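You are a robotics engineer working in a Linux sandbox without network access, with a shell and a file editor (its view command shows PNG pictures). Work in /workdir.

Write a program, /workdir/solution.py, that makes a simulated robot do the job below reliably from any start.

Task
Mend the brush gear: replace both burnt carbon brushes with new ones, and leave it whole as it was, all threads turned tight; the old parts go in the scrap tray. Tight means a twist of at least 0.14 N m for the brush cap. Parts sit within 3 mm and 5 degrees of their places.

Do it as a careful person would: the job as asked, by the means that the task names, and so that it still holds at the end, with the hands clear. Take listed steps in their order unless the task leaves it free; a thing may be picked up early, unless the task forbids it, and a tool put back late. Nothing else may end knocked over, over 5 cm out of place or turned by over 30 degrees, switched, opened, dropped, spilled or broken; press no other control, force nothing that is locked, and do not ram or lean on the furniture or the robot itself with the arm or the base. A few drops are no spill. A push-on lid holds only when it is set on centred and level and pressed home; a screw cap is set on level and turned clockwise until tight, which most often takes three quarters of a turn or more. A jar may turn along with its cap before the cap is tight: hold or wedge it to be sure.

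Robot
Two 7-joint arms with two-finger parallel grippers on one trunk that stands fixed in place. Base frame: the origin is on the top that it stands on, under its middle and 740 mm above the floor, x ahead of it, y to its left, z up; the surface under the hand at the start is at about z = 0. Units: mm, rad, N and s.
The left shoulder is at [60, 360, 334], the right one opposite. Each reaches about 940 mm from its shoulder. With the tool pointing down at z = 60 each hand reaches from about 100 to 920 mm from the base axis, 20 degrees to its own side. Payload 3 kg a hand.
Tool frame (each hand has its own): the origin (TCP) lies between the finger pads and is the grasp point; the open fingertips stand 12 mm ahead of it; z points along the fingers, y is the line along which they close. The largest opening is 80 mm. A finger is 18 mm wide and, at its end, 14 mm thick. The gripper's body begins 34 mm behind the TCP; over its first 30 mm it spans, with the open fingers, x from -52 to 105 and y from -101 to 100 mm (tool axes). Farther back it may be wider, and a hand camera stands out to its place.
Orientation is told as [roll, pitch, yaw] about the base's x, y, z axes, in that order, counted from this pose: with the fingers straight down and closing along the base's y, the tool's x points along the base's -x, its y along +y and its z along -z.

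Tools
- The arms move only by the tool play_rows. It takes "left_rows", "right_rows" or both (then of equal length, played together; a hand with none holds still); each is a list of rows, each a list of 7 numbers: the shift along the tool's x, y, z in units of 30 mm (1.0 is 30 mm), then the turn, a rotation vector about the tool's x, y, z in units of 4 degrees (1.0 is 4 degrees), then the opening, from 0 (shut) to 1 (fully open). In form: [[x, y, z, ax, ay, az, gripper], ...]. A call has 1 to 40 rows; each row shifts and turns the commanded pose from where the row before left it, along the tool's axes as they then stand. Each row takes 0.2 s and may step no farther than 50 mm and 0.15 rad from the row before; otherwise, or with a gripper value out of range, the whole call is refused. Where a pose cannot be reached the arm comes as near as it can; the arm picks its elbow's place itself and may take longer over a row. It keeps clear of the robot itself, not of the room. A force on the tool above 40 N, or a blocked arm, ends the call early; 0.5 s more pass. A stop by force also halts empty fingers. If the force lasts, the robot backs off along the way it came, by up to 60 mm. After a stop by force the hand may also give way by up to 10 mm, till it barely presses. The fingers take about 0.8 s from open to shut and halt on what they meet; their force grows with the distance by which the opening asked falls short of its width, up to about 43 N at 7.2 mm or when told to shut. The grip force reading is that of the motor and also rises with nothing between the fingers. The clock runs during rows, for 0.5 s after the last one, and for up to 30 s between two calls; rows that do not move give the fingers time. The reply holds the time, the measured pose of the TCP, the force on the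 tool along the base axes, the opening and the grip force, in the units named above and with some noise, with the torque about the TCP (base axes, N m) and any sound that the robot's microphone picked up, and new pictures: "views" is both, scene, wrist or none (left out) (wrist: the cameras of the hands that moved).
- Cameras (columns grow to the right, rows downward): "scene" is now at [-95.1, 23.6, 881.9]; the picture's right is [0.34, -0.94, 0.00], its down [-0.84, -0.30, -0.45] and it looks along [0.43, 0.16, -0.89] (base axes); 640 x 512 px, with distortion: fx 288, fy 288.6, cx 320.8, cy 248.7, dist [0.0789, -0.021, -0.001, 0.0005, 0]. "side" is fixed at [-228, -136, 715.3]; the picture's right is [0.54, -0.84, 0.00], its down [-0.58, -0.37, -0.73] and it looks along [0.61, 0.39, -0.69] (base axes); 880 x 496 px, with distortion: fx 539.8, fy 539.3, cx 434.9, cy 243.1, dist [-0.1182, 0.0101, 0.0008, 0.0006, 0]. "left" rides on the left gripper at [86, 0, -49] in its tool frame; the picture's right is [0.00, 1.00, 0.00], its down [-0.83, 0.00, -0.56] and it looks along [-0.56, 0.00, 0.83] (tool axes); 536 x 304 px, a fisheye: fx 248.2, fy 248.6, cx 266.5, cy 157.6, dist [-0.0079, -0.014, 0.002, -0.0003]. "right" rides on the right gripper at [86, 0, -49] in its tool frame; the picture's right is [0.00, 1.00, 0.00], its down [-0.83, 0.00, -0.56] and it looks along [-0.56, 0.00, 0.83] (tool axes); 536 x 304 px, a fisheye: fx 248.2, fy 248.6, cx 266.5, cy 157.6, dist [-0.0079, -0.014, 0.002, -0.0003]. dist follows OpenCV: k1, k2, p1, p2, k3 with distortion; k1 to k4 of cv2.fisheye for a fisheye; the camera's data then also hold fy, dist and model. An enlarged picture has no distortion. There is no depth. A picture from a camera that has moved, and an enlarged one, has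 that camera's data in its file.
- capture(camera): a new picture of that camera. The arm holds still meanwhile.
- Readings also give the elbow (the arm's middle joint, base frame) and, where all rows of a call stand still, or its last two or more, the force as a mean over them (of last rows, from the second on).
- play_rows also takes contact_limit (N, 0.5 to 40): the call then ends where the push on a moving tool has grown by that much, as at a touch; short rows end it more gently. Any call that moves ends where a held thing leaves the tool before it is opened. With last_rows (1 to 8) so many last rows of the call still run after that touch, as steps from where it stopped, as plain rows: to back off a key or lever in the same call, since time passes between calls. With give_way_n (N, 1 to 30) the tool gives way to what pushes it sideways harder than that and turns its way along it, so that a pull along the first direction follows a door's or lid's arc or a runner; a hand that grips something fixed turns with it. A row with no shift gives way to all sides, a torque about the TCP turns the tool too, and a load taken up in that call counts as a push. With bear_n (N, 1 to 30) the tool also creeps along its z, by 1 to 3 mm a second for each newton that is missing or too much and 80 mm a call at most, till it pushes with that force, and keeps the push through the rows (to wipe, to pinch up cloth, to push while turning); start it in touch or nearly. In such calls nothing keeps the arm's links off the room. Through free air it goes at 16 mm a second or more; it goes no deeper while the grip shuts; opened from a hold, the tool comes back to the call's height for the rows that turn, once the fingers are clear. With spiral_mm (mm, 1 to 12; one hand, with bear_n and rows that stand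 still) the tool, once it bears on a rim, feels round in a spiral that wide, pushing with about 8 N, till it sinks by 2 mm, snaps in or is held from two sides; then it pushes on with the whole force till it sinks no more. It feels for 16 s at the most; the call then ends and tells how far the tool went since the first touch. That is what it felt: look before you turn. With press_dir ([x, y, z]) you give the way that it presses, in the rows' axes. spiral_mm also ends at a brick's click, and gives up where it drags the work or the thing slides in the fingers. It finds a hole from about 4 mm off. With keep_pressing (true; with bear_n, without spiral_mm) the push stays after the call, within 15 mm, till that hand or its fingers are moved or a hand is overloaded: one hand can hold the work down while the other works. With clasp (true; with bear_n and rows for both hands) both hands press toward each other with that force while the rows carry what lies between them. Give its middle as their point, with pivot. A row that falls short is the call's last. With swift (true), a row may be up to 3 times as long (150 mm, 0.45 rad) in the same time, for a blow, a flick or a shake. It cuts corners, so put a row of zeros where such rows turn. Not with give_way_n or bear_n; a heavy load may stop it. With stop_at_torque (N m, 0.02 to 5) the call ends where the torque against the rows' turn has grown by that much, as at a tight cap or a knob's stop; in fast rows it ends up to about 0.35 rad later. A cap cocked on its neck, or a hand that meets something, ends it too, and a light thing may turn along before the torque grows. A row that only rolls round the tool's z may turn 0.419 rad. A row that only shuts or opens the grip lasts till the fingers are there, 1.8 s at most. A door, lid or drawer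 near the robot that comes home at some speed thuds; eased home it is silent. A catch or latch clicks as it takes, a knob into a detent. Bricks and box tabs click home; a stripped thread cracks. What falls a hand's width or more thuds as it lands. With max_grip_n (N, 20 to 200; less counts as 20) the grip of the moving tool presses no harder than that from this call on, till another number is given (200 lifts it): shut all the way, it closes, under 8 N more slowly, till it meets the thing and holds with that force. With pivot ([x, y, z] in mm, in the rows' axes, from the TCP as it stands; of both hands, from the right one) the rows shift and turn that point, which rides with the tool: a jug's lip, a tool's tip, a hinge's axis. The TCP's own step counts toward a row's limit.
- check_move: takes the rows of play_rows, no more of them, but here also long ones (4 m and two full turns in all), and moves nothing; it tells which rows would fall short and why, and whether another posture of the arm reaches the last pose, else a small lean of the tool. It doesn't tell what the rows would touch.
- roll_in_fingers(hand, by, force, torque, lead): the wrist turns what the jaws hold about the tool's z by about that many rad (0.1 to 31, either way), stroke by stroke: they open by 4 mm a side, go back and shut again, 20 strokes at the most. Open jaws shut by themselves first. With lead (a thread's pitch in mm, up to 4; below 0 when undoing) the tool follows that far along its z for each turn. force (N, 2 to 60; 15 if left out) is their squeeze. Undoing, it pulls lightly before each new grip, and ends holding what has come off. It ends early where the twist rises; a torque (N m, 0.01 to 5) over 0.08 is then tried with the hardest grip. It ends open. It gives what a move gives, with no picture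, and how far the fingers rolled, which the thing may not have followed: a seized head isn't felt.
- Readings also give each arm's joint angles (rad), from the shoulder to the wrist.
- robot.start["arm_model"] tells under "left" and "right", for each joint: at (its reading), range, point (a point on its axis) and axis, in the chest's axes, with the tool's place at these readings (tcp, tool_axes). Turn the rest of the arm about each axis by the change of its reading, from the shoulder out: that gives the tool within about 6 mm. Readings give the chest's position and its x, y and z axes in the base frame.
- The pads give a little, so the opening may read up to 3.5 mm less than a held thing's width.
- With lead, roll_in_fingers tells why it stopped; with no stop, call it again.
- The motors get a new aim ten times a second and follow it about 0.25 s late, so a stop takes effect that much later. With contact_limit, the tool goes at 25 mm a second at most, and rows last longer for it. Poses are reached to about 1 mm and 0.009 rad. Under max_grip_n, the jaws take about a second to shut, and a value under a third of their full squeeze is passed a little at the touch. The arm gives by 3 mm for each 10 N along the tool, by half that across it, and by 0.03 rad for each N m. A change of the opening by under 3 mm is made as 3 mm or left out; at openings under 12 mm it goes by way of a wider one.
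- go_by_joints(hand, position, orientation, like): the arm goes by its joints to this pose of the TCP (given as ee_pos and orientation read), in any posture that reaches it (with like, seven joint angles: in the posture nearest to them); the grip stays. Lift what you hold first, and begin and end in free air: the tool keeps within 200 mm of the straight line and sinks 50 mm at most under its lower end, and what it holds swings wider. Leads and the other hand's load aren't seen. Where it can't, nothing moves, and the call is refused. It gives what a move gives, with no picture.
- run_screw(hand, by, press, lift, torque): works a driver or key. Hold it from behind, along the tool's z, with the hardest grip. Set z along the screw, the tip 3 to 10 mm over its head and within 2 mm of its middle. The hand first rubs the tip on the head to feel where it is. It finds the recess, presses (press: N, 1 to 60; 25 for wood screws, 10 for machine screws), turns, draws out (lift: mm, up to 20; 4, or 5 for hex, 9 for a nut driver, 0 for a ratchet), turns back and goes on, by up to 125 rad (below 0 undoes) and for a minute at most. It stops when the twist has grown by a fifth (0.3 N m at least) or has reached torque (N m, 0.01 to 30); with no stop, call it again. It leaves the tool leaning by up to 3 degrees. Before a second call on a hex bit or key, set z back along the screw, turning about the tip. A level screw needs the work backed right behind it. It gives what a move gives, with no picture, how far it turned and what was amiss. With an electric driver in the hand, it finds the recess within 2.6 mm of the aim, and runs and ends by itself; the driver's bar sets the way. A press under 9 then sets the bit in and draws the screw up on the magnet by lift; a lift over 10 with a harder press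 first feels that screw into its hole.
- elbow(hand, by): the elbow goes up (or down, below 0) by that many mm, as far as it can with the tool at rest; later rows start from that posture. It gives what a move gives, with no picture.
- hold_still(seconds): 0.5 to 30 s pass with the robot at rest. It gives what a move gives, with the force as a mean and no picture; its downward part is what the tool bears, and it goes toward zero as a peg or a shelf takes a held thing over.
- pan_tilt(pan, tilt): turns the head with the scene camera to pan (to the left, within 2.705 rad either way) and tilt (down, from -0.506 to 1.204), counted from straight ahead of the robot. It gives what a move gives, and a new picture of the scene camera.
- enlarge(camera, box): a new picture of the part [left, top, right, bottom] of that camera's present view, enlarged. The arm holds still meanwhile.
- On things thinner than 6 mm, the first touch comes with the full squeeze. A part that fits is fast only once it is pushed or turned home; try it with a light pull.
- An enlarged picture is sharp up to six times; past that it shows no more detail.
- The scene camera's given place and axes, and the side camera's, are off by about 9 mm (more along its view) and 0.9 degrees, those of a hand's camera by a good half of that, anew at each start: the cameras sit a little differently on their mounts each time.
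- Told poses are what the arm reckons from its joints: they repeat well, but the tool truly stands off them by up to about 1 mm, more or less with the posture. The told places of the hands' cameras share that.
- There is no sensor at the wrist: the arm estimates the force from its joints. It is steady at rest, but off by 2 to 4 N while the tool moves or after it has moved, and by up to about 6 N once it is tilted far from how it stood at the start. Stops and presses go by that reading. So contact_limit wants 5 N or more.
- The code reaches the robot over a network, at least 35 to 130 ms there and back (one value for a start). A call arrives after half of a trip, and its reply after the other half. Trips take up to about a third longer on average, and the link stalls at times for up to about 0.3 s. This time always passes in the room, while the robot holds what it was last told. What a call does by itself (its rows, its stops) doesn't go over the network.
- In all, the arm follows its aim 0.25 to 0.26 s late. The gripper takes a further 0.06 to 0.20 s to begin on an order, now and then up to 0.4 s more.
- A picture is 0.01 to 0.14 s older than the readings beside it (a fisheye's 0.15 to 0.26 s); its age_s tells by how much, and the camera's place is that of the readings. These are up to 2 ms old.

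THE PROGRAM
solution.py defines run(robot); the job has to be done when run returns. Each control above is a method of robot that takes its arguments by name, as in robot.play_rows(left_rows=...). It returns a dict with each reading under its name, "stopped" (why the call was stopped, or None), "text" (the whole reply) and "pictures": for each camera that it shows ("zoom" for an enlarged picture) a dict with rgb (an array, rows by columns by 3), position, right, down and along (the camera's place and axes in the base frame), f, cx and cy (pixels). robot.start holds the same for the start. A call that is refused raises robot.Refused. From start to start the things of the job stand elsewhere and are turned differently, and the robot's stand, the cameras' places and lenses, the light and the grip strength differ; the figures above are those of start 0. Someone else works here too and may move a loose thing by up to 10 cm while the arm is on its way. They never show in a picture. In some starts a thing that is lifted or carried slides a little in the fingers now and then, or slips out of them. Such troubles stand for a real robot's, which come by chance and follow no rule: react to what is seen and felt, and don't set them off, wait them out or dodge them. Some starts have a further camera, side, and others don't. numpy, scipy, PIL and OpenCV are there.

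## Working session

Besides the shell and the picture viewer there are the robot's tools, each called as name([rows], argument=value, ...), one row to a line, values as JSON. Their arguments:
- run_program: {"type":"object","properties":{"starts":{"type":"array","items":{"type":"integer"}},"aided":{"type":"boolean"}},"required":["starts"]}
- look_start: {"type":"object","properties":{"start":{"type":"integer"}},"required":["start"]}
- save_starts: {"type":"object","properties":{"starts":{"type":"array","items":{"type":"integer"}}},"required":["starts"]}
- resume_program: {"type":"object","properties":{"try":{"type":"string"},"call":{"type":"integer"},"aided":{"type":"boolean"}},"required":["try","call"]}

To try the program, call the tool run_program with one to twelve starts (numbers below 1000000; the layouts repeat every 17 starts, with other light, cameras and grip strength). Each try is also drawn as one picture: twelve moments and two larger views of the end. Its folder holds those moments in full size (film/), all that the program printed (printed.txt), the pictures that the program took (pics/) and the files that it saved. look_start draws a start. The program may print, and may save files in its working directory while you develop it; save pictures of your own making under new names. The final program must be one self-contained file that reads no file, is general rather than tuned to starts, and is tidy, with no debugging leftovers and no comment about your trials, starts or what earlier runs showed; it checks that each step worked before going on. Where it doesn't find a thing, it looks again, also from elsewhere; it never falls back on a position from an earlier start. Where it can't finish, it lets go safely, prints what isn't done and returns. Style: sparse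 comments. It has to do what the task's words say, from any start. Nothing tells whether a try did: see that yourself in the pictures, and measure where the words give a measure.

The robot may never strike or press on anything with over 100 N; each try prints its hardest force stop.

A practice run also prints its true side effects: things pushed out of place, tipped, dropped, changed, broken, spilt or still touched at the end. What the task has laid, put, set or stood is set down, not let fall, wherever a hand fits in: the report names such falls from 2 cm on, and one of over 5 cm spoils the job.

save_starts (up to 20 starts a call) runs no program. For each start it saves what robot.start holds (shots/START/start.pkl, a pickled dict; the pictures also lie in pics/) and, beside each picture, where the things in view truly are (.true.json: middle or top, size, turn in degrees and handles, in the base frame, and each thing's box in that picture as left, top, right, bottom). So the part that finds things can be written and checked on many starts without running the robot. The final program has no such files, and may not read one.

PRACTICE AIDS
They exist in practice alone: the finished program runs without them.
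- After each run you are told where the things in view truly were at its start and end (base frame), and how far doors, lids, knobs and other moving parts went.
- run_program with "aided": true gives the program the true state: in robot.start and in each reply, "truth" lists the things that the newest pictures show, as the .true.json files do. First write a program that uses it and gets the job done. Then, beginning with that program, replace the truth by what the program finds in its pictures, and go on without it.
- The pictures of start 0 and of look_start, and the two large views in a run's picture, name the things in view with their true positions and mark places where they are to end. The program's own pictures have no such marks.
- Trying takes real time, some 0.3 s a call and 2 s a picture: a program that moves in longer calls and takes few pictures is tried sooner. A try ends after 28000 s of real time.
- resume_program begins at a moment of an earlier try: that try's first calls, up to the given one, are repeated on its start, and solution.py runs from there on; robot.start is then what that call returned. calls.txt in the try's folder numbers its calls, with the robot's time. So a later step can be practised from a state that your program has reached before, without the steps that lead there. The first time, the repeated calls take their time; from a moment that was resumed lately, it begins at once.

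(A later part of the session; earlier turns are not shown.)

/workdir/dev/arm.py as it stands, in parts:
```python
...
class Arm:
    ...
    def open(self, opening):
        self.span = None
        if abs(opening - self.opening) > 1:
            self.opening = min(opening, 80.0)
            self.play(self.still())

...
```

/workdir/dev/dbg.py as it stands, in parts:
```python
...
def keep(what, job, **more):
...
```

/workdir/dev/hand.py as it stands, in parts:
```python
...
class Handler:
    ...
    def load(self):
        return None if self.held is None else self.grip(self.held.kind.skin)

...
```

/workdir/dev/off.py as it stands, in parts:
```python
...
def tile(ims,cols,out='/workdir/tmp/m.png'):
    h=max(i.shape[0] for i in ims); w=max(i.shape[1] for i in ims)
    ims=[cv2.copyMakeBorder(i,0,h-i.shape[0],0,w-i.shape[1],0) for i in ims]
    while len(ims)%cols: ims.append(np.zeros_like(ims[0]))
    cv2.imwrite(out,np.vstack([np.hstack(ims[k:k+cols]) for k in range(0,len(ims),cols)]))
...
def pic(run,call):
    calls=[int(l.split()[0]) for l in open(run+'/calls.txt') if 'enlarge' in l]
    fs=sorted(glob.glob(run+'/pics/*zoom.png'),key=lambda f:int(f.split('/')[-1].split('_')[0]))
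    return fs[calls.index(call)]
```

```bash
cd /workdir && cat dev/off.py; for s in 13 8 24; do echo "=== $s"; grep -n 'STEP screwing on cap 1' runs/016_start$s/log.txt; awk '/STEP screwing on cap 1/,/STEP screwing on cap 2/' runs/016_start$s/log.txt | grep -E 'stop_at_torque|SITS|GRIP' | cut -c1-330; done
```

```text
# offline helpers
import json, glob, os, re, sys, time
import numpy as np, cv2
for f in os.environ.get('PARTS','geo fit shapes coarse calib sight room arm').split():
    exec(open(f'/workdir/dev/{f}.py').read())
np.set_printoptions(suppress=True, precision=2, linewidth=200)
def load(png, mount=None):
    d=json.load(open(png[:-4]+'.json')); d['rgb']=cv2.imread(png)[...,::-1]
    return View(d, mount)
def draw(view, shape, pose, img=None, k=2, col=(0,255,0)):
    if img is None: img=cv2.resize(np.ascontiguousarray(view.pic['rgb'][...,::-1]),None,fx=k,fy=k,interpolation=cv2.INTER_CUBIC)
    pts,px,n,s=outline(view,shape,pose)
    for p in px: cv2.circle(img,tuple(((p+0.5)*k*16-8).astype(int)),16,col,-1,cv2.LINE_AA,4)
    return img
def tile(ims,cols,out='/workdir/tmp/m.png'):
    h=max(i.shape[0] for i in ims); w=max(i.shape[1] for i in ims)
    ims=[cv2.copyMakeBorder(i,0,h-i.shape[0],0,w-i.shape[1],0) for i in ims]
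    while len(ims)%cols: ims.append(np.zeros_like(ims[0]))
    cv2.imwrite(out,np.vstack([np.hstack(ims[k:k+cols]) for k in range(0,len(ims),cols)]))
GC={1:(325.3,99),2:(325.3,99),4:(325.3,99),9:(325.3,99),5:(254.6,28.3),3:(219.2,-7.1)}
def gear_true(s): return flat(*GC.get(s%17,(290,63.6)),0,rad(45))
FINGER = np.array([(x, y, z) for x in (-10, 10) for y, z in ((0, 13), (15, 13), (50, -34), (8, -34), (0, -10))], float)
LENS=Pose([86,0,-49],Rotation.from_matrix(np.column_stack([[0,1,0],[-0.828,0,-0.5605],[-0.5605,0,0.828]])).as_matrix())
def wrist(png,m,width=80):
    v=load(png,m); at=v.told*LENS.inv(); v.at=at
    for side in (-1,1): v.cover(at((FINGER+[0,width/2,0])*[1,side,1]))
    return v
BR={0:[(179,134,23,-106),(239,246,23,113)],1:[(231,426,23,59),(340,293,23,44)],2:[(259,173,23,34),(384,428,23,-92)],3:[(94,56,23,-133),(189,81,23,163)],4:[(225,216,23,-112),(255,184,23,30)],5:[(134,94,23,109),(252,280,23,91)],6:[(184,124,23,146),(294,317,23,-151)],7:[(159,182,23,-9),(529,237,23,172)],8:[(156,149,23,9),(394,89,31,41)],9:[(215,138,23,-101),(330,239,23,-20)],10:[(215,248,23,82),(275,221,23,-135)],11:[(232,167,23,140),(460,364,23,-171)],12:[(296,248,23,165),(406,158,6,85)],13:[(327,311,23,62),(430,430,23,156)],14:[(164,131,23,95),(399,200,6,-172)],15:[(241,256,23,0),(382,-24,23,-84)],16:[(154,131,23,-133),(326,-24,23,0)]}
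S14=[35,36,37,41,42,44,45,46,47,48,49,50]
import pickle
def setup(s):
    m,p,yaw=pickle.load(open('/workdir/tmp/cal14.pkl','rb'))[s]
    fs=sorted(glob.glob(f'/workdir/runs/014_start{s}/pics/*zoom.png'))
    vs=[wrist(f,m) for f in fs[1:]]
    tint=np.median(np.vstack([v.soft[:380][v.clear[:380]>0] for v in vs[2:6]]),0)
    G=flat(*p,yaw)
    room=Room(G,tint); room.add(GUARD,G); room.prepare(vs)
    return [v for v in vs if v.f<400],[v for v in vs if v.f>=400],room
LOG=[]
def trace_seed(kind,rest,at,m,pose,score): LOG.append(f'{rest}@{at[0]:.0f},{at[1]:.0f}:{m:.2f}>{score:.2f}')
def hmap(room,k=2,but=None):
    h=room.heights(but)[50:320,100:380]
    img=cv2.applyColorMap((np.sqrt(np.clip(h/300,0,1))*255).astype(np.uint8),cv2.COLORMAP_TURBO); img[h==0]=255
    return cv2.resize(img[::-1,::-1],None,fx=k,fy=k,interpolation=cv2.INTER_NEAREST)
def pic(run,call):
    calls=[int(l.split()[0]) for l in open(run+'/calls.txt') if 'enlarge' in l]
    fs=sorted(glob.glob(run+'/pics/*zoom.png'),key=lambda f:int(f.split('/')[-1].split('_')[0]))
    return fs[calls.index(call)]
=== 13
144:STEP screwing on cap 1 253.0 call 191
GRIP 201 brush cap [ 0.1 -0.   6.2] -> [0.2 0.2 0.8] 0.0 0.93 or [0.5 0.2 0.4] 1.4 0.91 [315.6  89.7 135.3] yaw88.7 z[ -0.  -0. 100.] TRUE [315.0, 89.0, 136.0] yaw-42.0 tilt0
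  t274.7 n12 p[314.2  88.5 105.1] y-29.6 p0.0 w37.2 f[-5.5 -4.9  5.4] tz-0.03 {'bear_n': 5, 'stop_at_torque': 0.3}
  t288.1 n12 p[313.7  89.  104.9] y-29.6 p0.0 w37.2 f[-6.6 -7.4  6.9] tz-0.11 {'bear_n': 5, 'stop_at_torque': 0.3}
  t298.9 n12 p[313.6  89.  102.9] y-29.6 p0.0 w37.2 f[-4.8 -4.9  4.7] tz-0.11 {'bear_n': 5, 'stop_at_torque': 0.3}
  t314.8 n24 p[314.   88.7 102.1] y-23.1 p-0.1 w37.2 f[-0.6 -1.2  1.8] tz-0.06 {'bear_n': 5, 'stop_at_torque': 0.3} stopped in row 24 (right hand): the torque grew by the amount asked
  t322.0 n24 p[315.2  89.4 103.8] y236.1 p0.2 w37.5 f[-2.2  0.8 -0.2] tz-0.26 {'bear_n': 5, 'stop_at_torque': 0.3} stopped in row 2 (right hand): the torque grew by the amount asked
SITS 228 brush cap [ 0.3 -0.1 -0.9] 0.76 TRUE [315.0, 88.0, 94.0] yaw-38.0 tilt0
=== 8
145:STEP screwing on cap 1 256.2 call 166
GRIP 176 brush cap [-0.3  0.   5.9] -> [ 0.2 -0.7  0.5] -0.0 0.98 or [-0.3 -0.4  1. ] -1.4 0.74 [313.2  89.6 136. ] yaw140.1 z[ -1.   0. 100.] TRUE [314.0, 89.0, 137.0] yaw-126.0 tilt0
  t282.5 n12 p[314.8  88.6 104.3] y-29.5 p0.0 w37.2 f[ 0.2 -3.5  7.8] tz-0.14 {'bear_n': 5, 'stop_at_torque': 0.3}
  t293.2 n12 p[314.4  88.8 105.6] y-29.5 p0.0 w37.2 f[ 1.4 -2.4  5.5] tz-0.03 {'bear_n': 5, 'stop_at_torque': 0.3}
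  t303.6 n12 p[314.8  88.5 103.6] y-29.5 p0.0 w37.2 f[-1.1 -3.7  6.9] tz-0.11 {'bear_n': 5, 'stop_at_torque': 0.3}
  t316.5 n24 p[315.   88.5 103.1] y-29.1 p-0.1 w37.2 f[0.4 0.  0.1] tz0.02 {'bear_n': 5, 'stop_at_torque': 0.3} stopped in row 24 (right hand): the torque grew by the amount asked
  t323.8 n24 p[315.1  88.8 102.2] y238.1 p0.1 w37.5 f[ 1.6  2.1 -0.7] tz-0.06 {'bear_n': 5, 'stop_at_torque': 0.3} stopped in row 2 (right hand): the torque grew by the amount asked
SITS 203 brush cap [ 0.1 -0.1 -0.5] 0.74 TRUE [315.0, 88.0, 94.0] yaw-116.0 tilt0
=== 24
157:STEP screwing on cap 1 282.4 call 176
GRIP 186 brush cap [-0.5  0.   6.5] -> [0.1 0.2 0.9] 0.0 0.54 or [1.9 0.1 0.2] 0.2 0.93 [314.4  89.4 134.8] yaw152.7 z[ -0.   0. 100.] TRUE [315.0, 90.0, 136.0] yaw-125.0 tilt0
  t305.3 n12 p[314.6  88.1 104.9] y-29.5 p-0.0 w37.4 f[ 6.  -2.1  2.1] tz0.13 {'bear_n': 5, 'stop_at_torque': 0.3}
  t315.6 n12 p[313.6  88.7 105.2] y-29.5 p-0.0 w37.3 f[-1.9 -2.   0.6] tz0.15 {'bear_n': 5, 'stop_at_torque': 0.3}
  t327.0 n12 p[313.4  88.9 103.7] y-29.5 p-0.0 w37.3 f[-4.7 -4.1  5.6] tz0.0 {'bear_n': 5, 'stop_at_torque': 0.3}
  t339.6 n24 p[313.8  88.7 102.1] y-29.5 p-0.0 w37.3 f[-4.2 -2.   3.9] tz0.08 {'bear_n': 5, 'stop_at_torque': 0.3}
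  t347.4 n24 p[314.7  89.5 102.2] y239.7 p0.1 w37.4 f[1.9 0.9 0.4] tz0.05 {'bear_n': 5, 'stop_at_torque': 0.3} stopped in row 2 (right hand): the torque grew by the amount asked
  t352.2 n24 p[314.5  89.  101. ] y232.9 p0.1 w37.1 f[ 0.7  1.9 -0.8] tz0.02 {'bear_n': 5, 'stop_at_torque': 0.3} stopped in row 3 (right hand): the torque grew by the amount asked
SITS 218 brush cap [ 0.1 -0.2 -0.3] 0.73 TRUE [315.0, 88.0, 94.0] yaw-116.0 tilt0
```

```bash
cd /workdir && ls runs/016_start13; cat > dev/k1.py <<'E'
import pickle,sys
def loadk(run):
    out=[]
    with open(run+'/keep.pkl','rb') as f:
        while True:
            try: out.append(pickle.load(f))
            except EOFError: return out
if __name__=='__main__':
  for r in sys.argv[1:]:
    K=loadk(r); print(r)
    last=None
    for d in K:
        c=[(t['centre'],t['yaw']) for t in d['truth'] if t['name']=='brush cap' and 'centre' in t and abs(t['centre'][2]-94)<3]
        if c and c!=last: print('  ',d['what'],d.get('name',''),d['call'],c); last=c
E
python dev/k1.py runs/016_start{13,8,24,19,21} runs/015_start0; python - <<'E'
import sys; sys.path.insert(0,'/workdir/dev')
from k1 import *
K=loadk('/workdir/runs/016_start13'); print(K[1]['truth'])
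E
```

```text
calls.txt
film
film.png
keep.pkl
log.txt
pics
printed.txt
solution.py
runs/016_start13
   sits  228 [([315.0, 88.0, 94.0], -38.0)]
   sits  270 [([315.0, 88.0, 94.0], -38.0), ([265.0, 39.0, 94.0], -108.0)]
   grip  280 [([315.0, 88.0, 94.0], -38.0)]
runs/016_start8
   sits  203 [([315.0, 88.0, 94.0], -116.0)]
runs/016_start24
   sits  218 [([315.0, 88.0, 94.0], -116.0)]
runs/016_start19
   sits  243 [([350.0, 124.0, 94.0], 116.0)]
   sits  289 [([350.0, 124.0, 94.0], 116.0), ([301.0, 74.0, 94.0], -145.0)]
   grip  299 [([350.0, 124.0, 94.0], 116.0)]
runs/016_start21
   sits  217 [([350.0, 124.0, 94.0], -61.0)]
   sits  259 [([350.0, 124.0, 94.0], -61.0), ([301.0, 74.0, 94.0], 118.0)]
   grip  269 [([301.0, 74.0, 94.0], 118.0)]
[{'name': 'new carbon brush', 'centre': [327.0, 311.0, 23.0], 'size': [12.0, 20.0, 46.0], 'yaw': 62.0, 'tilt': 0, 'foot_top_z': [0.0, 46.0]}, {'name': 'new carbon brush', 'centre': [430.0, 430.0, 23.0], 'size': [12.0, 20.0, 46.0], 'yaw': 156.0, 'tilt': 0, 'foot_top_z': [0.0, 46.0]}, {'name': 'brush guard', 'centre': [290.0, 64.0, 104.0], 'size': [117.0, 47.0, 60.0], 'yaw': -135.0, 'tilt': 0, 'foot_top_z': [74.0, 134.0]}, {'name': 'scrap', 'top': [462.0, 209.0, 4.0], 'size': [134.0, 94.0], 'yaw': -146.0}, {'name': 'scrap tray', 'centre': [462.0, 209.0, 15.0], 'size': [140.0, 100.0, 30.0], 'yaw': -146.0, 'tilt': 0, 'foot_top_z': [0.0, 30.0]}, {'name': 'yellow coil', 'centre': [523.0, 460.0, 12.0], 'size': [44.0, 51.0, 24.0], 'yaw': -116.0, 'tilt': 0, 'foot_top_z': [0.0, 24.0]}]Traceback (most recent call last):
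  File "/workdir/dev/k1.py", line 10, in <module>
    K=loadk(r); print(r)
  File "/workdir/dev/k1.py", line 4, in loadk
    with open(run+'/keep.pkl','rb') as f:
         ~~~~^^^^^^^^^^^^^^^^^^^^^^
FileNotFoundError: [Errno 2] No such file or directory: 'runs/015_start0/keep.pkl'
```

```bash
cd /workdir && for s in 1 3 8; do echo "=== $s"; grep -v '^  t' runs/016_start$s/log.txt | grep -v seed | grep -v '^ ' | cut -c1-220 | tail -32; done
```

```text
=== 1
STEP finding the parts 0.0 call 0
GEAR guard [323.   99.7   0. ] yaw45.4 z[  0.   0. 100.] TRUE [325.0, 99.0, 104.0] yaw-135.0 tilt0 [-6.9 -1.4  9.3  3.5  1.3  6.4]
SEEN scrap tray [484.3 227.3   0. ] yaw151.0 z[  0.   0. 100.] TRUE [487.0, 224.0, 15.0] yaw-30.0 tilt0 
SEEN new brush [226.9 426.4  23. ] yaw58.5 z[  0.   0. 100.] TRUE [231.0, 426.0, 23.0] yaw59.0 tilt0 
SEEN new brush [337.5 293.4  23. ] yaw42.1 z[  0.   0. 100.] TRUE [340.0, 293.0, 23.0] yaw44.0 tilt0 
STEP taking off the guard 37.0 call 28
GRIP 38 guard [ -0.6   0.  128.4] -> [-0.4  0.5 -1.2] 0.0 0.66 or [-0.4  0.2 -2. ] -0.1 0.65 [220.  190.7 -50.5] yaw90.1 z[  0.  -0. 100.] TRUE [221.0, 191.0, 52.0] yaw-90.0 tilt0
STEP unscrewing cap 1 65.0 call 42
GRIP 72 brush cap [-0.3 -0.   5.7] -> [0.  0.  0.2] 0.0 0.10 or [-0.1  0.   1.5] -1.4 0.22 [129.5 130.1  36.7] yaw-44.5 z[  0.   0. 100.] TRUE [127.0, 125.0, 41.0] yaw156.0 tilt13
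STEP unscrewing cap 2 126.8 call 76
GRIP 104 brush cap [-0.1 -0.   5.9] -> [-0.1 -0.  -0.5] 0.0 0.30 or [-4.  -0.   1.8] -4.3 0.66 [263.6 310.5  36.7] yaw-44.6 z[ -0.   0. 100.] TRUE [263.0, 309.0, 36.0] yaw-134.0 tilt0
STEP scrapping burnt brush 1 181.5 call 108
GLANCE 117 scrap tray [484.3 227.3   0. ] yaw151.0 z[  0.   0. 100.] -> [486.3 226.    0. ] yaw150.7 z[  0.   0. 100.] 0.51 TRUE [487.0, 224.0, 15.0] yaw-30.0 tilt0
GRIP 120 burnt brush [-0.3  0.  21.5] -> [0.2 0.2 0.8] -0.0 0.71 or [1.  0.2 0.4] -2.0 0.76 [507.  214.4  47.9] yaw45.5 z[ -0.  -0. 100.] TRUE [509.0, 213.0, 49.0] yaw-135.0 tilt1
STEP scrapping burnt brush 2 202.6 call 124
GLANCE 133 scrap tray [484.3 227.3   0. ] yaw151.0 z[  0.   0. 100.] -> [486.5 225.2   0. ] yaw150.7 z[  0.   0. 100.] 0.52 TRUE [487.0, 224.0, 15.0] yaw-30.0 tilt0
GRIP 136 burnt brush [ 0.2  0.  21.7] -> [ 0.1  0.2 -0. ] 0.0 0.49 or [0.3 0.2 3.5] -2.4 0.84 [461.5 239.4  49.5] yaw45.5 z[ -0.  -0. 100.] TRUE [463.0, 238.0, 47.0] yaw-135.0 tilt1
STEP fitting new brush 1 221.1 call 140
GLANCE 153 new brush [226.9 426.4  23. ] yaw58.5 z[  0.   0. 100.] -> [230.1 426.3  23. ] yaw57.8 z[  0.   0. 100.] 0.72 TRUE [231.0, 426.0, 23.0] yaw59.0 tilt0
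Traceback (most recent call last):
<run_path>.Trouble: there is no way to where the hand is needed

=== 3
STEP unscrewing cap 2 124.9 call 90
GRIP 146 brush cap [-0.4  0.   5.1] -> [-0.1 -0.2  0.2] 0.0 0.38 or [-2.5 -0.2  2. ] -3.5 0.64 [265.2 324.4  35.9] yaw-45.0 z[ -1.  -0. 100.] TRUE [265.0, 323.0, 36.0] yaw-135.0 tilt0
STEP scrapping burnt brush 1 180.9 call 150
GLANCE 159 scrap tray [369.2 124.3   0. ] yaw134.6 z[  0.   0. 100.] -> [363.7 130.3   0. ] yaw135.3 z[  0.   0. 100.] 0.69 TRUE [369.0, 123.0, 15.0] yaw135.0 tilt0
GRIP 162 burnt brush [ 0.3 -0.  21.1] -> [ 0.3 -0.2 -0.1] 0.0 0.84 or [ 0.2 -0.3 -0.5] 2.3 0.90 [387.9 105.4  49.5] yaw44.9 z[ -0.  -0. 100.] TRUE [388.0, 105.0, 49.0] yaw-135.0 tilt1
STEP scrapping burnt brush 2 200.6 call 166
GLANCE 175 scrap tray [369.2 124.3   0. ] yaw134.6 z[  0.   0. 100.] -> [368.7 123.9   0. ] yaw135.2 z[  0.   0. 100.] 0.62 TRUE [369.0, 123.0, 15.0] yaw135.0 tilt0
GRIP 178 burnt brush [-0.2  0.  21.1] -> [0.3 0.1 0.2] 0.0 0.67 or [0.6 0.1 0.8] -2.2 0.88 [350.5 142.3  49. ] yaw44.9 z[ -0.   0. 100.] TRUE [351.0, 141.0, 49.0] yaw-135.0 tilt0
STEP fitting new brush 1 218.9 call 182
GLANCE 189 new brush [93.4 57.5 23. ] yaw46.5 z[  0.   0. 100.] -> [93.9 58.  23. ] yaw46.9 z[  0.   0. 100.] 0.56 TRUE [94.0, 56.0, 23.0] yaw-133.0 tilt0
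GRIP 196 new brush [-0.  -0.  21.3] -> [0.2 0.3 0.2] 0.0 0.72 or [-0.1  0.4  0.1] -2.1 0.83 [242.8  19.2 134.4] yaw-134.6 z[ -0.  -0. 100.] TRUE [244.0, 20.0, 135.0] yaw46.0 tilt1
HOLDER 0 [ 0.6 -0.4  0. ] 0.82
SITS 203 new brush [ 0.3 -0.3 -1.1] 0.77 TRUE [244.0, 18.0, 81.0] yaw45.0 tilt0
STEP fitting new brush 2 247.1 call 203
GLANCE 206 new brush [188.4  81.6  23. ] yaw161.2 z[  0.   0. 100.] -> [188.   81.3  23. ] yaw-17.5 z[  0.   0. 100.] 0.28 TRUE [189.0, 81.0, 23.0] yaw163.0 tilt0
LOST new brush [188.4  81.6  23. ] yaw0.0 z[  0.   0. 100.] TRUE [189.0, 81.0, 23.0] yaw163.0 tilt0 
FOUND new brush [188.   81.6  23. ] yaw163.9 z[  0.   0. 100.] TRUE [189.0, 81.0, 23.0] yaw163.0 tilt0 
GLANCE 219 new brush [188.   81.6  23. ] yaw163.9 z[  0.   0. 100.] -> [188.5  81.2  23. ] yaw-17.6 z[  0.   0. 100.] 0.25 TRUE [189.0, 81.0, 23.0] yaw163.0 tilt0
LOST new brush [188.   81.6  23. ] yaw0.0 z[  0.   0. 100.] TRUE [189.0, 81.0, 23.0] yaw163.0 tilt0 
FOUND new brush [188.1  81.5  23. ] yaw164.1 z[  0.   0. 100.] TRUE [189.0, 81.0, 23.0] yaw163.0 tilt0 
GLANCE 232 new brush [188.1  81.5  23. ] yaw164.1 z[  0.   0. 100.] -> [188.6  81.1  23. ] yaw-17.5 z[  0.   0. 100.] 0.26 TRUE [189.0, 81.0, 23.0] yaw163.0 tilt0
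LOST new brush [188.1  81.5  23. ] yaw0.0 z[  0.   0. 100.] TRUE [189.0, 81.0, 23.0] yaw163.0 tilt0 
FOUND new brush [188.   81.4  23. ] yaw164.1 z[  0.   0. 100.] TRUE [189.0, 81.0, 23.0] yaw163.0 tilt0 
GLANCE 245 new brush [188.   81.4  23. ] yaw164.1 z[  0.   0. 100.] -> [188.7  81.4  23. ] yaw-17.4 z[  0.   0. 100.] 0.29 TRUE [189.0, 81.0, 23.0] yaw163.0 tilt0
LOST new brush [188.   81.4  23. ] yaw0.0 z[  0.   0. 100.] TRUE [189.0, 81.0, 23.0] yaw163.0 tilt0 
FOUND new brush [188.1  81.5  23. ] yaw164.3 z[  0.   0. 100.] TRUE [189.0, 81.0, 23.0] yaw163.0 tilt0 
GLANCE 258 new brush [188.1  81.5  23. ] yaw164.3 z[  0.   0. 100.] -> [188.5  81.2  23. ] yaw-17.3 z[  0.   0. 100.] 0.27 TRUE [189.0, 81.0, 23.0] yaw163.0 tilt0
LOST new brush [188.1  81.5  23. ] yaw0.0 z[  0.   0. 100.] TRUE [189.0, 81.0, 23.0] yaw163.0 tilt0 
FOUND new brush [188.1  81.6  23. ] yaw164.3 z[  0.   0. 100.] TRUE [189.0, 81.0, 23.0] yaw163.0 tilt0 
Traceback (most recent call last):
<run_path>.Trouble: a new brush keeps getting away

=== 8
GRIP 96 brush cap [-0.1 -0.   5.9] -> [-0.1 -0.7 -0.7] -0.0 0.98 or [-0.3 -0.6 -0.6] -0.5 0.95 [ 84.2 174.9  36. ] yaw-44.5 z[ -0.  -0. 100.] TRUE [85.0, 174.0, 37.0] yaw-134.0 tilt0
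STEP scrapping burnt brush 1 166.3 call 100
GLANCE 109 scrap tray [503.3 217.    0. ] yaw89.5 z[  0.   0. 100.] -> [502.6 215.9   0. ] yaw89.4 z[  0.   0. 100.] 0.49 TRUE [503.0, 215.0, 15.0] yaw-91.0 tilt0
GRIP 112 burnt brush [ 0.1 -0.  20.7] -> [-0.  -0.5 -0.1] -0.0 0.77 or [-0.6 -0.3  1.2] -2.1 0.75 [503.3 191.2  48.9] yaw45.5 z[  0.   0. 100.] TRUE [503.0, 191.0, 49.0] yaw-135.0 tilt1
STEP scrapping burnt brush 2 186.6 call 116
GLANCE 125 scrap tray [503.3 217.    0. ] yaw89.5 z[  0.   0. 100.] -> [503.3 215.4   0. ] yaw89.3 z[  0.   0. 100.] 0.42 TRUE [503.0, 215.0, 15.0] yaw-91.0 tilt0
GRIP 128 burnt brush [-0.7  0.  21.3] -> [-0.1 -0.3 -0.3] -0.0 0.83 or [ 0.7 -0.3 -0.8] -2.6 0.87 [503.1 243.2  48.6] yaw45.5 z[  0.   0. 100.] TRUE [503.0, 243.0, 49.0] yaw-134.0 tilt0
STEP fitting new brush 1 205.9 call 132
GLANCE 135 new brush [156.3 149.1  23. ] yaw9.7 z[  0.   0. 100.] -> [156.  148.8  23. ] yaw9.2 z[  0.   0. 100.] 0.73 TRUE [156.0, 149.0, 23.0] yaw9.0 tilt0
GRIP 142 new brush [-0.2  0.  21. ] -> [-0.1 -0.1  0.6] 0.0 0.87 or [-1.1 -0.1  1.3] 0.1 0.97 [314.2  89.5 134.8] yaw45.1 z[ -0.   0. 100.] TRUE [314.0, 89.0, 135.0] yaw45.0 tilt1
HOLDER 0 [ 0.1 -0.4 -0. ] 0.87
SITS 149 new brush [ 0.4  0.3 -1.6] 0.86 TRUE [315.0, 88.0, 81.0] yaw45.0 tilt0
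STEP fitting new brush 2 227.7 call 149
GLANCE 152 new brush [393.2  89.1  31. ] yaw41.4 z[  0.   0. 100.] -> [392.5  88.6  31. ] yaw41.3 z[  0.   0. 100.] 0.41 TRUE [394.0, 89.0, 31.0] yaw41.0 tilt0
GRIP 159 new brush [-0.4  0.  20.5] -> [ 0.2  0.3 -0. ] -0.0 0.68 or [-1.   0.5  0.3] -1.2 0.83 [264.1  39.2 135.4] yaw45.2 z[  0.   0. 100.] TRUE [265.0, 40.0, 136.0] yaw45.0 tilt0
HOLDER 1 [0.3 0.4 0. ] 0.89
SITS 166 new brush [-0.1  0.1 -2.3] 0.88 TRUE [265.0, 39.0, 81.0] yaw45.0 tilt0
STEP screwing on cap 1 256.2 call 166
GLANCE 169 brush cap [115.  85.  14.] yaw-179.6 z[  0.   0. 100.] -> [115.4  84.9  14. ] yaw-1.8 z[  0.   0. 100.] 0.61 TRUE [116.0, 84.0, 14.0] yaw92.0 tilt0
GRIP 176 brush cap [-0.3  0.   5.9] -> [ 0.2 -0.7  0.5] -0.0 0.98 or [-0.3 -0.4  1. ] -1.4 0.74 [313.2  89.6 136. ] yaw140.1 z[ -1.   0. 100.] TRUE [314.0, 89.0, 137.0] yaw-126.0 tilt0
SITS 203 brush cap [ 0.1 -0.1 -0.5] 0.74 TRUE [315.0, 88.0, 94.0] yaw-116.0 tilt0
STEP screwing on cap 2 325.8 call 203
GLANCE 208 brush cap [ 85. 175.  14.] yaw-44.8 z[  0.   0. 100.] -> [ 85.6 175.7  14. ] yaw1.7 z[  0.   0. 100.] 0.64 TRUE [86.0, 175.0, 14.0] yaw-135.0 tilt0
LOST brush cap [ 85.6 175.7  14. ] yaw0.0 z[  0.   0. 100.] TRUE [86.0, 175.0, 14.0] yaw-135.0 tilt0 
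Traceback (most recent call last):
<run_path>.Lost

During handling of the above exception, another exception occurred:

Traceback (most recent call last):
<run_path>.Trouble: a brush cap cannot be found
```

```bash
cd /workdir && awk '/STEP unscrewing cap 1/,/STEP unscrewing cap 2/' runs/016_start1/log.txt | tail -14 | cut -c1-250; echo; awk '/STEP screwing on cap 2/,0' runs/016_start8/log.txt | grep -v '^    ' | head -20| cut -c1-300; tail -25 runs/016_start8/calls.txt | cut -c1-150
```

```text
  t106.3 n2 p[347.6 124.7 106.9] y239.3 p-0.0 w37.2 f[-0.6 -1.2  5.4] tz-0.11 
  t107.8 n1 p[347.5 124.8 106.9] y239.3 p-0.0 w46.2 f[-0.4  0.4  0.7] tz-0.08 
  t110.8 n12 p[347.3 124.5 105.2] y-30.7 p-0.0 w46.2 f[-2.1 -1.6  0.7] tz-0.1 
  t112.5 n2 p[347.3 124.7 104.5] y-30.7 p-0.0 w37.2 f[-1.5 -1.2  0.8] tz0.01 {'max_grip_n': 200}
  t115.5 n12 p[346.9 124.8 106.2] y239.3 p-0.0 w37.2 f[ 0.8 -1.3 -0.2] tz-0.08 
  t116.5 n2 p[347.3 124.3 109.6] y239.3 p-0.0 w37.2 f[-0.1 -0.3 -0.1] tz-0.09 
  t117.9 n4 p[347.1 124.4 131.4] y239.3 p-0.0 w37.2 f[0.2 0.2 0.6] tz-0.15 
  t121.3 n12 p[129.6 130.3  42.6] y239.3 p-0.0 w37.2 f[-0.6 -1.6  1.3] tz-0.09 
GRIP 72 brush cap [-0.3 -0.   5.7] -> [0.  0.  0.2] 0.0 0.10 or [-0.1  0.   1.5] -1.4 0.22 [129.5 130.1  36.7] yaw-44.5 z[  0.   0. 100.] TRUE [127.0, 125.0, 41.0] yaw156.0 tilt13
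  t122.7 n2 p[130.4 130.5  25.3] y239.3 p-0.0 w37.2 f[-1.9  0.6  1.4] tz0.1 
  t124.7 n9 p[130.2 130.6  19.1] y239.3 p-0.0 w37.2 f[-2.1  0.4  2.4] tz-0.08 {'contact_limit': 6} stopped in row 7 (right hand): the force on the tool changed by as much as was asked
  t125.8 n1 p[130.1 130.6  19. ] y239.3 p-0.0 w55.2 f[-2.   0.4  1.7] tz-0.07 
  t126.8 n2 p[130.6 130.1  59.1] y239.3 p-0.0 w55.2 f[-1.4 -0.6 -0.5] tz-0.13 
STEP unscrewing cap 2 126.8 call 76

STEP screwing on cap 2 325.8 call 203
  t329.2 n10 p[ 85.  175.4  68.8] y222.3 p0.0 w61.2 f[ 0.2  2.  -0.1] tz-0.08 
GLANCE 208 brush cap [ 85. 175.  14.] yaw-44.8 z[  0.   0. 100.] -> [ 85.6 175.7  14. ] yaw1.7 z[  0.   0. 100.] 0.64 TRUE [86.0, 175.0, 14.0] yaw-135.0 tilt0
  t330.2 n1 p[ 85.2 175.1  49.2] y222.3 p0.0 w61.2 f[1.1 2.2 0.6] tz0.1 
  t331.4 n3 p[ 85.8 175.7  29.9] y222.3 p0.0 w61.2 f[ 1.7  2.5 -0.5] tz-0.06  right hand out of reach, approached as far as the arm can: row 3 (row 3: the arm would meet the robot's body; short by 10.0 mm and 0.0 rad)
  t332.4 n1 p[ 85.8 175.7  29.9] y222.3 p0.0 w55.2 f[ 1.7  2.6 -0.5] tz-0.07 
  t333.4 n2 p[ 86.1 175.2  69.5] y222.3 p0.0 w55.2 f[ 0.9  1.3 -2.4] tz0.0 
  t334.6 n1 p[ 86.1 175.4  69.5] y222.3 p0.0 w80.0 f[ 1.   0.9 -2.3] tz0.0 
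LOST brush cap [ 85.6 175.7  14. ] yaw0.0 z[  0.   0. 100.] TRUE [86.0, 175.0, 14.0] yaw-135.0 tilt0 
Traceback (most recent call last):
  File "solution.py", line 1203, in insist
  File "solution.py", line 1401, in set_on
  File "solution.py", line 1188, in fetch
  File "solution.py", line 1106, in take
  File "solution.py", line 1115, in seize
<run_path>.Lost

During handling of the above exception, another exception occurred:

Traceback (most recent call last):
231 336.2 s check_move
232 336.3 s check_move
233 336.4 s check_move
234 336.5 s check_move
235 336.6 s check_move
236 336.7 s check_move
237 336.8 s check_move
238 336.9 s check_move
239 337.0 s check_move
240 337.1 s check_move
241 337.2 s check_move
242 337.3 s check_move
243 337.4 s check_move
244 337.5 s check_move
245 337.6 s check_move
246 337.7 s check_move
247 337.8 s check_move
248 337.9 s check_move
249 338.0 s check_move
250 338.1 s check_move
251 338.1 s check_move
252 338.2 s check_move
253 338.3 s check_move
254 338.4 s check_move
255 338.5 s check_move
```

```bash
cd /workdir && cat > dev/v1.py <<'E'
import sys; sys.path.insert(0,'/workdir/dev')
from off import *
out=[]
for a in sys.argv[1:]:
    r,c=a.split(':'); im=cv2.imread(pic('/workdir/runs/'+r,int(c))); im=cv2.resize(im,(420,420)); cv2.putText(im,a,(5,15),0,0.5,(0,255,255)); out.append(im)
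tile(out,min(4,len(out)))
E
python dev/v1.py 016_start1:72 016_start1:104 016_start3:206 016_start8:208
```

```text
(no output)
```

View /workdir/tmp/m.png

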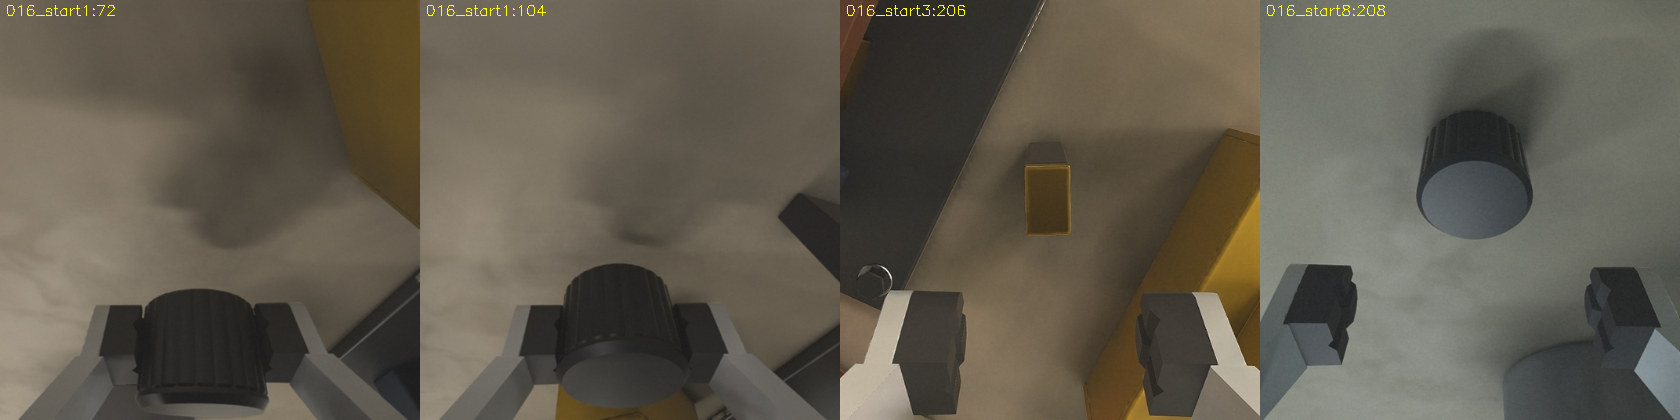

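```bash
cd /workdir && grep -H GEAR runs/016_*/log.txt | sed 's/z\[.*TRUE/TRUE/' | cut -c1-170; head -30 runs/016_start1/log.txt | cut -c1-200; awk '/STEP fitting new brush 1/,0' runs/016_start1/log.txt | grep '^  t' | cut -c1-250
```

```text
runs/016_start1/log.txt:GEAR guard [323.   99.7   0. ] yaw45.4 TRUE [325.0, 99.0, 104.0] yaw-135.0 tilt0 [-6.9 -1.4  9.3  3.5  1.3  6.4]
runs/016_start12/log.txt:GEAR guard [289.2  64.7   0. ] yaw44.9 TRUE [290.0, 64.0, 104.0] yaw-135.0 tilt0 [ 0.6  3.5  8.6  0.8  4.6 -4.3]
runs/016_start13/log.txt:GEAR guard [290.4  64.9   0. ] yaw44.9 TRUE [290.0, 64.0, 104.0] yaw-135.0 tilt0 [ 2.7  1.9 -6.4 -5.8 -5.1 -1.1]
runs/016_start14/log.txt:GEAR guard [288.6  63.5   0. ] yaw45.1 TRUE [290.0, 64.0, 104.0] yaw-135.0 tilt0 [ 2.4 -1.2 -7.8 -0.2  5.7 -2.5]
runs/016_start15/log.txt:GEAR guard [291.1  64.3   0. ] yaw45.1 TRUE [290.0, 64.0, 104.0] yaw-135.0 tilt0 [ -5.6   0.1  -9.4 -11.7  -1.4   2.7]
runs/016_start16/log.txt:GEAR guard [288.5  63.4   0. ] yaw45.0 TRUE [290.0, 64.0, 104.0] yaw-135.0 tilt0 [ -5.6  -5.3   8.2 -11.8   1.5  -3.3]
runs/016_start19/log.txt:GEAR guard [324.2  98.1   0. ] yaw45.2 TRUE [325.0, 99.0, 104.0] yaw-135.0 tilt0 [ 0.7  1.1  5.  -5.8  2.   6.2]
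runs/016_start21/log.txt:GEAR guard [325.5 101.    0. ] yaw45.1 TRUE [325.0, 99.0, 104.0] yaw-135.0 tilt0 [ -5.3  -1.8   6.1 -10.1   2.6  -1.1]
runs/016_start24/log.txt:GEAR guard [289.9  64.6   0. ] yaw44.9 TRUE [290.0, 64.0, 104.0] yaw-135.0 tilt0 [-0.  -5.4 -1.6 -6.8  8.1  1. ]
runs/016_start28/log.txt:GEAR guard [290.   65.4   0. ] yaw45.1 TRUE [290.0, 64.0, 104.0] yaw-135.0 tilt0 [-4.4  0.4 -2.6 -3.1 -1.2 -5.7]
runs/016_start3/log.txt:GEAR guard [218.3  -6.    0. ] yaw45.1 TRUE [219.0, -7.0, 104.0] yaw-135.0 tilt0 [-3.1  1.7 -0.3  7.6 -0.4 -6.7]
runs/016_start8/log.txt:GEAR guard [289.4  64.    0. ] yaw45.2 TRUE [290.0, 64.0, 104.0] yaw-135.0 tilt0 [ -1.   -0.3  -2.7   2.7   1.2 -13. ]
STEP finding the parts 0.0 call 0
  t5.4 n23 p[-104.3  811.   479.3] y110.0 p-0.0 w80.0 f[1.4 1.5 0. ] tz0.13 
  t8.8 n2 p[597.4 -15.4 340. ] y-0.0 p-0.0 w80.0 f[-1.8 -1.1  0.7] tz0.1 
  t13.8 n18 p[473.5 -17.3 339.8] y135.0 p-0.0 w80.0 f[-0.8 -0.1  1.7] tz0.01 
  t17.3 n13 p[303.9  96.  340. ] y45.0 p-0.0 w80.0 f[-1.3 -1.4  0.7] tz-0.11 
  t20.5 n11 p[303.8  96.1 230.6] y-35.0 p-0.0 w80.0 f[-1.5 -0.1  0. ] tz-0.05 
  t23.8 n12 p[304.   96.2 229.2] y50.0 p-0.0 w80.0 f[-1.6  1.1 -0.2] tz0.02 
  t27.3 n13 p[303.8  96.7 230.3] y140.0 p-0.0 w80.0 f[-1.2 -0.4  1.1] tz0.02 
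  t30.8 n13 p[304.7  95.2 230.2] y230.0 p-0.0 w80.0 f[-1.7  1.2  1.1] tz-0.07 
  t33.1 n7 p[402.2 323.1 290. ] y215.0 p-0.0 w80.0 f[-1.4 -0.8  0. ] tz-0.1 
  t37.0 n15 p[289.9 293.4 290.5] y105.0 p-0.0 w80.0 f[-1.4 -1.1 -0.4] tz-0.04 
GEAR guard [323.   99.7   0. ] yaw45.4 z[  0.   0. 100.] TRUE [325.0, 99.0, 104.0] yaw-135.0 tilt0 [-6.9 -1.4  9.3  3.5  1.3  6.4]
    seed scrap tray 0@485,227:0.91>0.51
    seed new brush 0@229,423:0.63>0.69
    seed new brush 0@337,291:0.57>0.62
SEEN scrap tray [484.3 227.3   0. ] yaw151.0 z[  0.   0. 100.] TRUE [487.0, 224.0, 15.0] yaw-30.0 tilt0 
SEEN new brush [226.9 426.4  23. ] yaw58.5 z[  0.   0. 100.] TRUE [231.0, 426.0, 23.0] yaw59.0 tilt0 
SEEN new brush [337.5 293.4  23. ] yaw42.1 z[  0.   0. 100.] TRUE [340.0, 293.0, 23.0] yaw44.0 tilt0 
STEP taking off the guard 37.0 call 28
  t51.1 n13 p[323.   99.6 173.9] y45.4 p-0.0 w40.0 f[-1.4 -1.7  1.7] tz-0.04 
  t51.9 n1 p[323.4  99.8 155. ] y45.4 p-0.0 w40.0 f[-1.2 -0.5  1.6] tz0.1 
  t53.1 n3 p[322.5 100.2 128.4] y45.4 p-0.0 w40.0 f[-1.4 -1.1  1.8] tz-0.11 
  t54.5 n2 p[324.1  98.5 128.4] y45.4 p-0.0 w13.6 f[ 1.4 -4.9  2.5] tz-0.13 {'max_grip_n': 200}
  t56.7 n8 p[322.4  99.5 176.2] y45.4 p-0.0 w13.6 f[-1.4  0.6 -1.1] tz-0.12  heard: pop
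  t59.8 n11 p[220.5 190.1  76.7] y90.4 p0.2 w13.6 f[-1.7  1.4  0.3] tz0.09 
GRIP 38 guard [ -0.6   0.  128.4] -> [-0.4  0.5 -1.2] 0.0 0.66 or [-0.4  0.2 -2. ] -0.1 0.65 [220.  190.7 -50.5] yaw90.1 z[  0.  -0. 100.] TRUE [221.0, 191.0, 52.0] yaw-90.0 tilt0
  t61.2 n2 p[220.3 189.   58.8] y90.4 p0.2 w13.6 f[-1.   0.3  1. ] tz0.1 
  t63.0 n10 p[220.  189.9  54.1] y90.4 p0.2 w13.6 f[-0.7  0.1  2.4] tz-0.02 {'contact_limit': 6} stopped in row 6 (right hand): the force on the tool changed by as much as was asked
  t64.0 n1 p[220.  189.9  54.1] y90.4 p0.2 w31.6 f[-0.7  0.4  1.8] tz-0.02 
  t65.0 n2 p[219.7 189.1  94.2] y90.4 p0.2 w31.6 f[-1.   0.   0.7] tz-0.14 
  t225.6 n10 p[235.1 420.4  90.8] y148.5 p-12.0 w35.6 f[0.6 0.4 0.8] tz-0.3 
  t226.9 n1 p[235.7 423.8  74.4] y147.8 p-12.0 w35.6 f[-1.   0.3  1. ] tz0.02 
  t228.3 n4 p[229.6 426.3  43.2] y147.8 p-12.0 w35.6 f[-1.3 -0.8  1.7] tz0.0 
  t229.7 n2 p[229.7 426.2  43.1] y147.8 p-12.0 w11.8 f[-1.5 -0.8  1.4] tz-0.01 {'max_grip_n': 200}
  t230.7 n2 p[230.1 426.2  55. ] y147.8 p-12.0 w11.8 f[-1.5 -0.2  0.9] tz-0.05 
```

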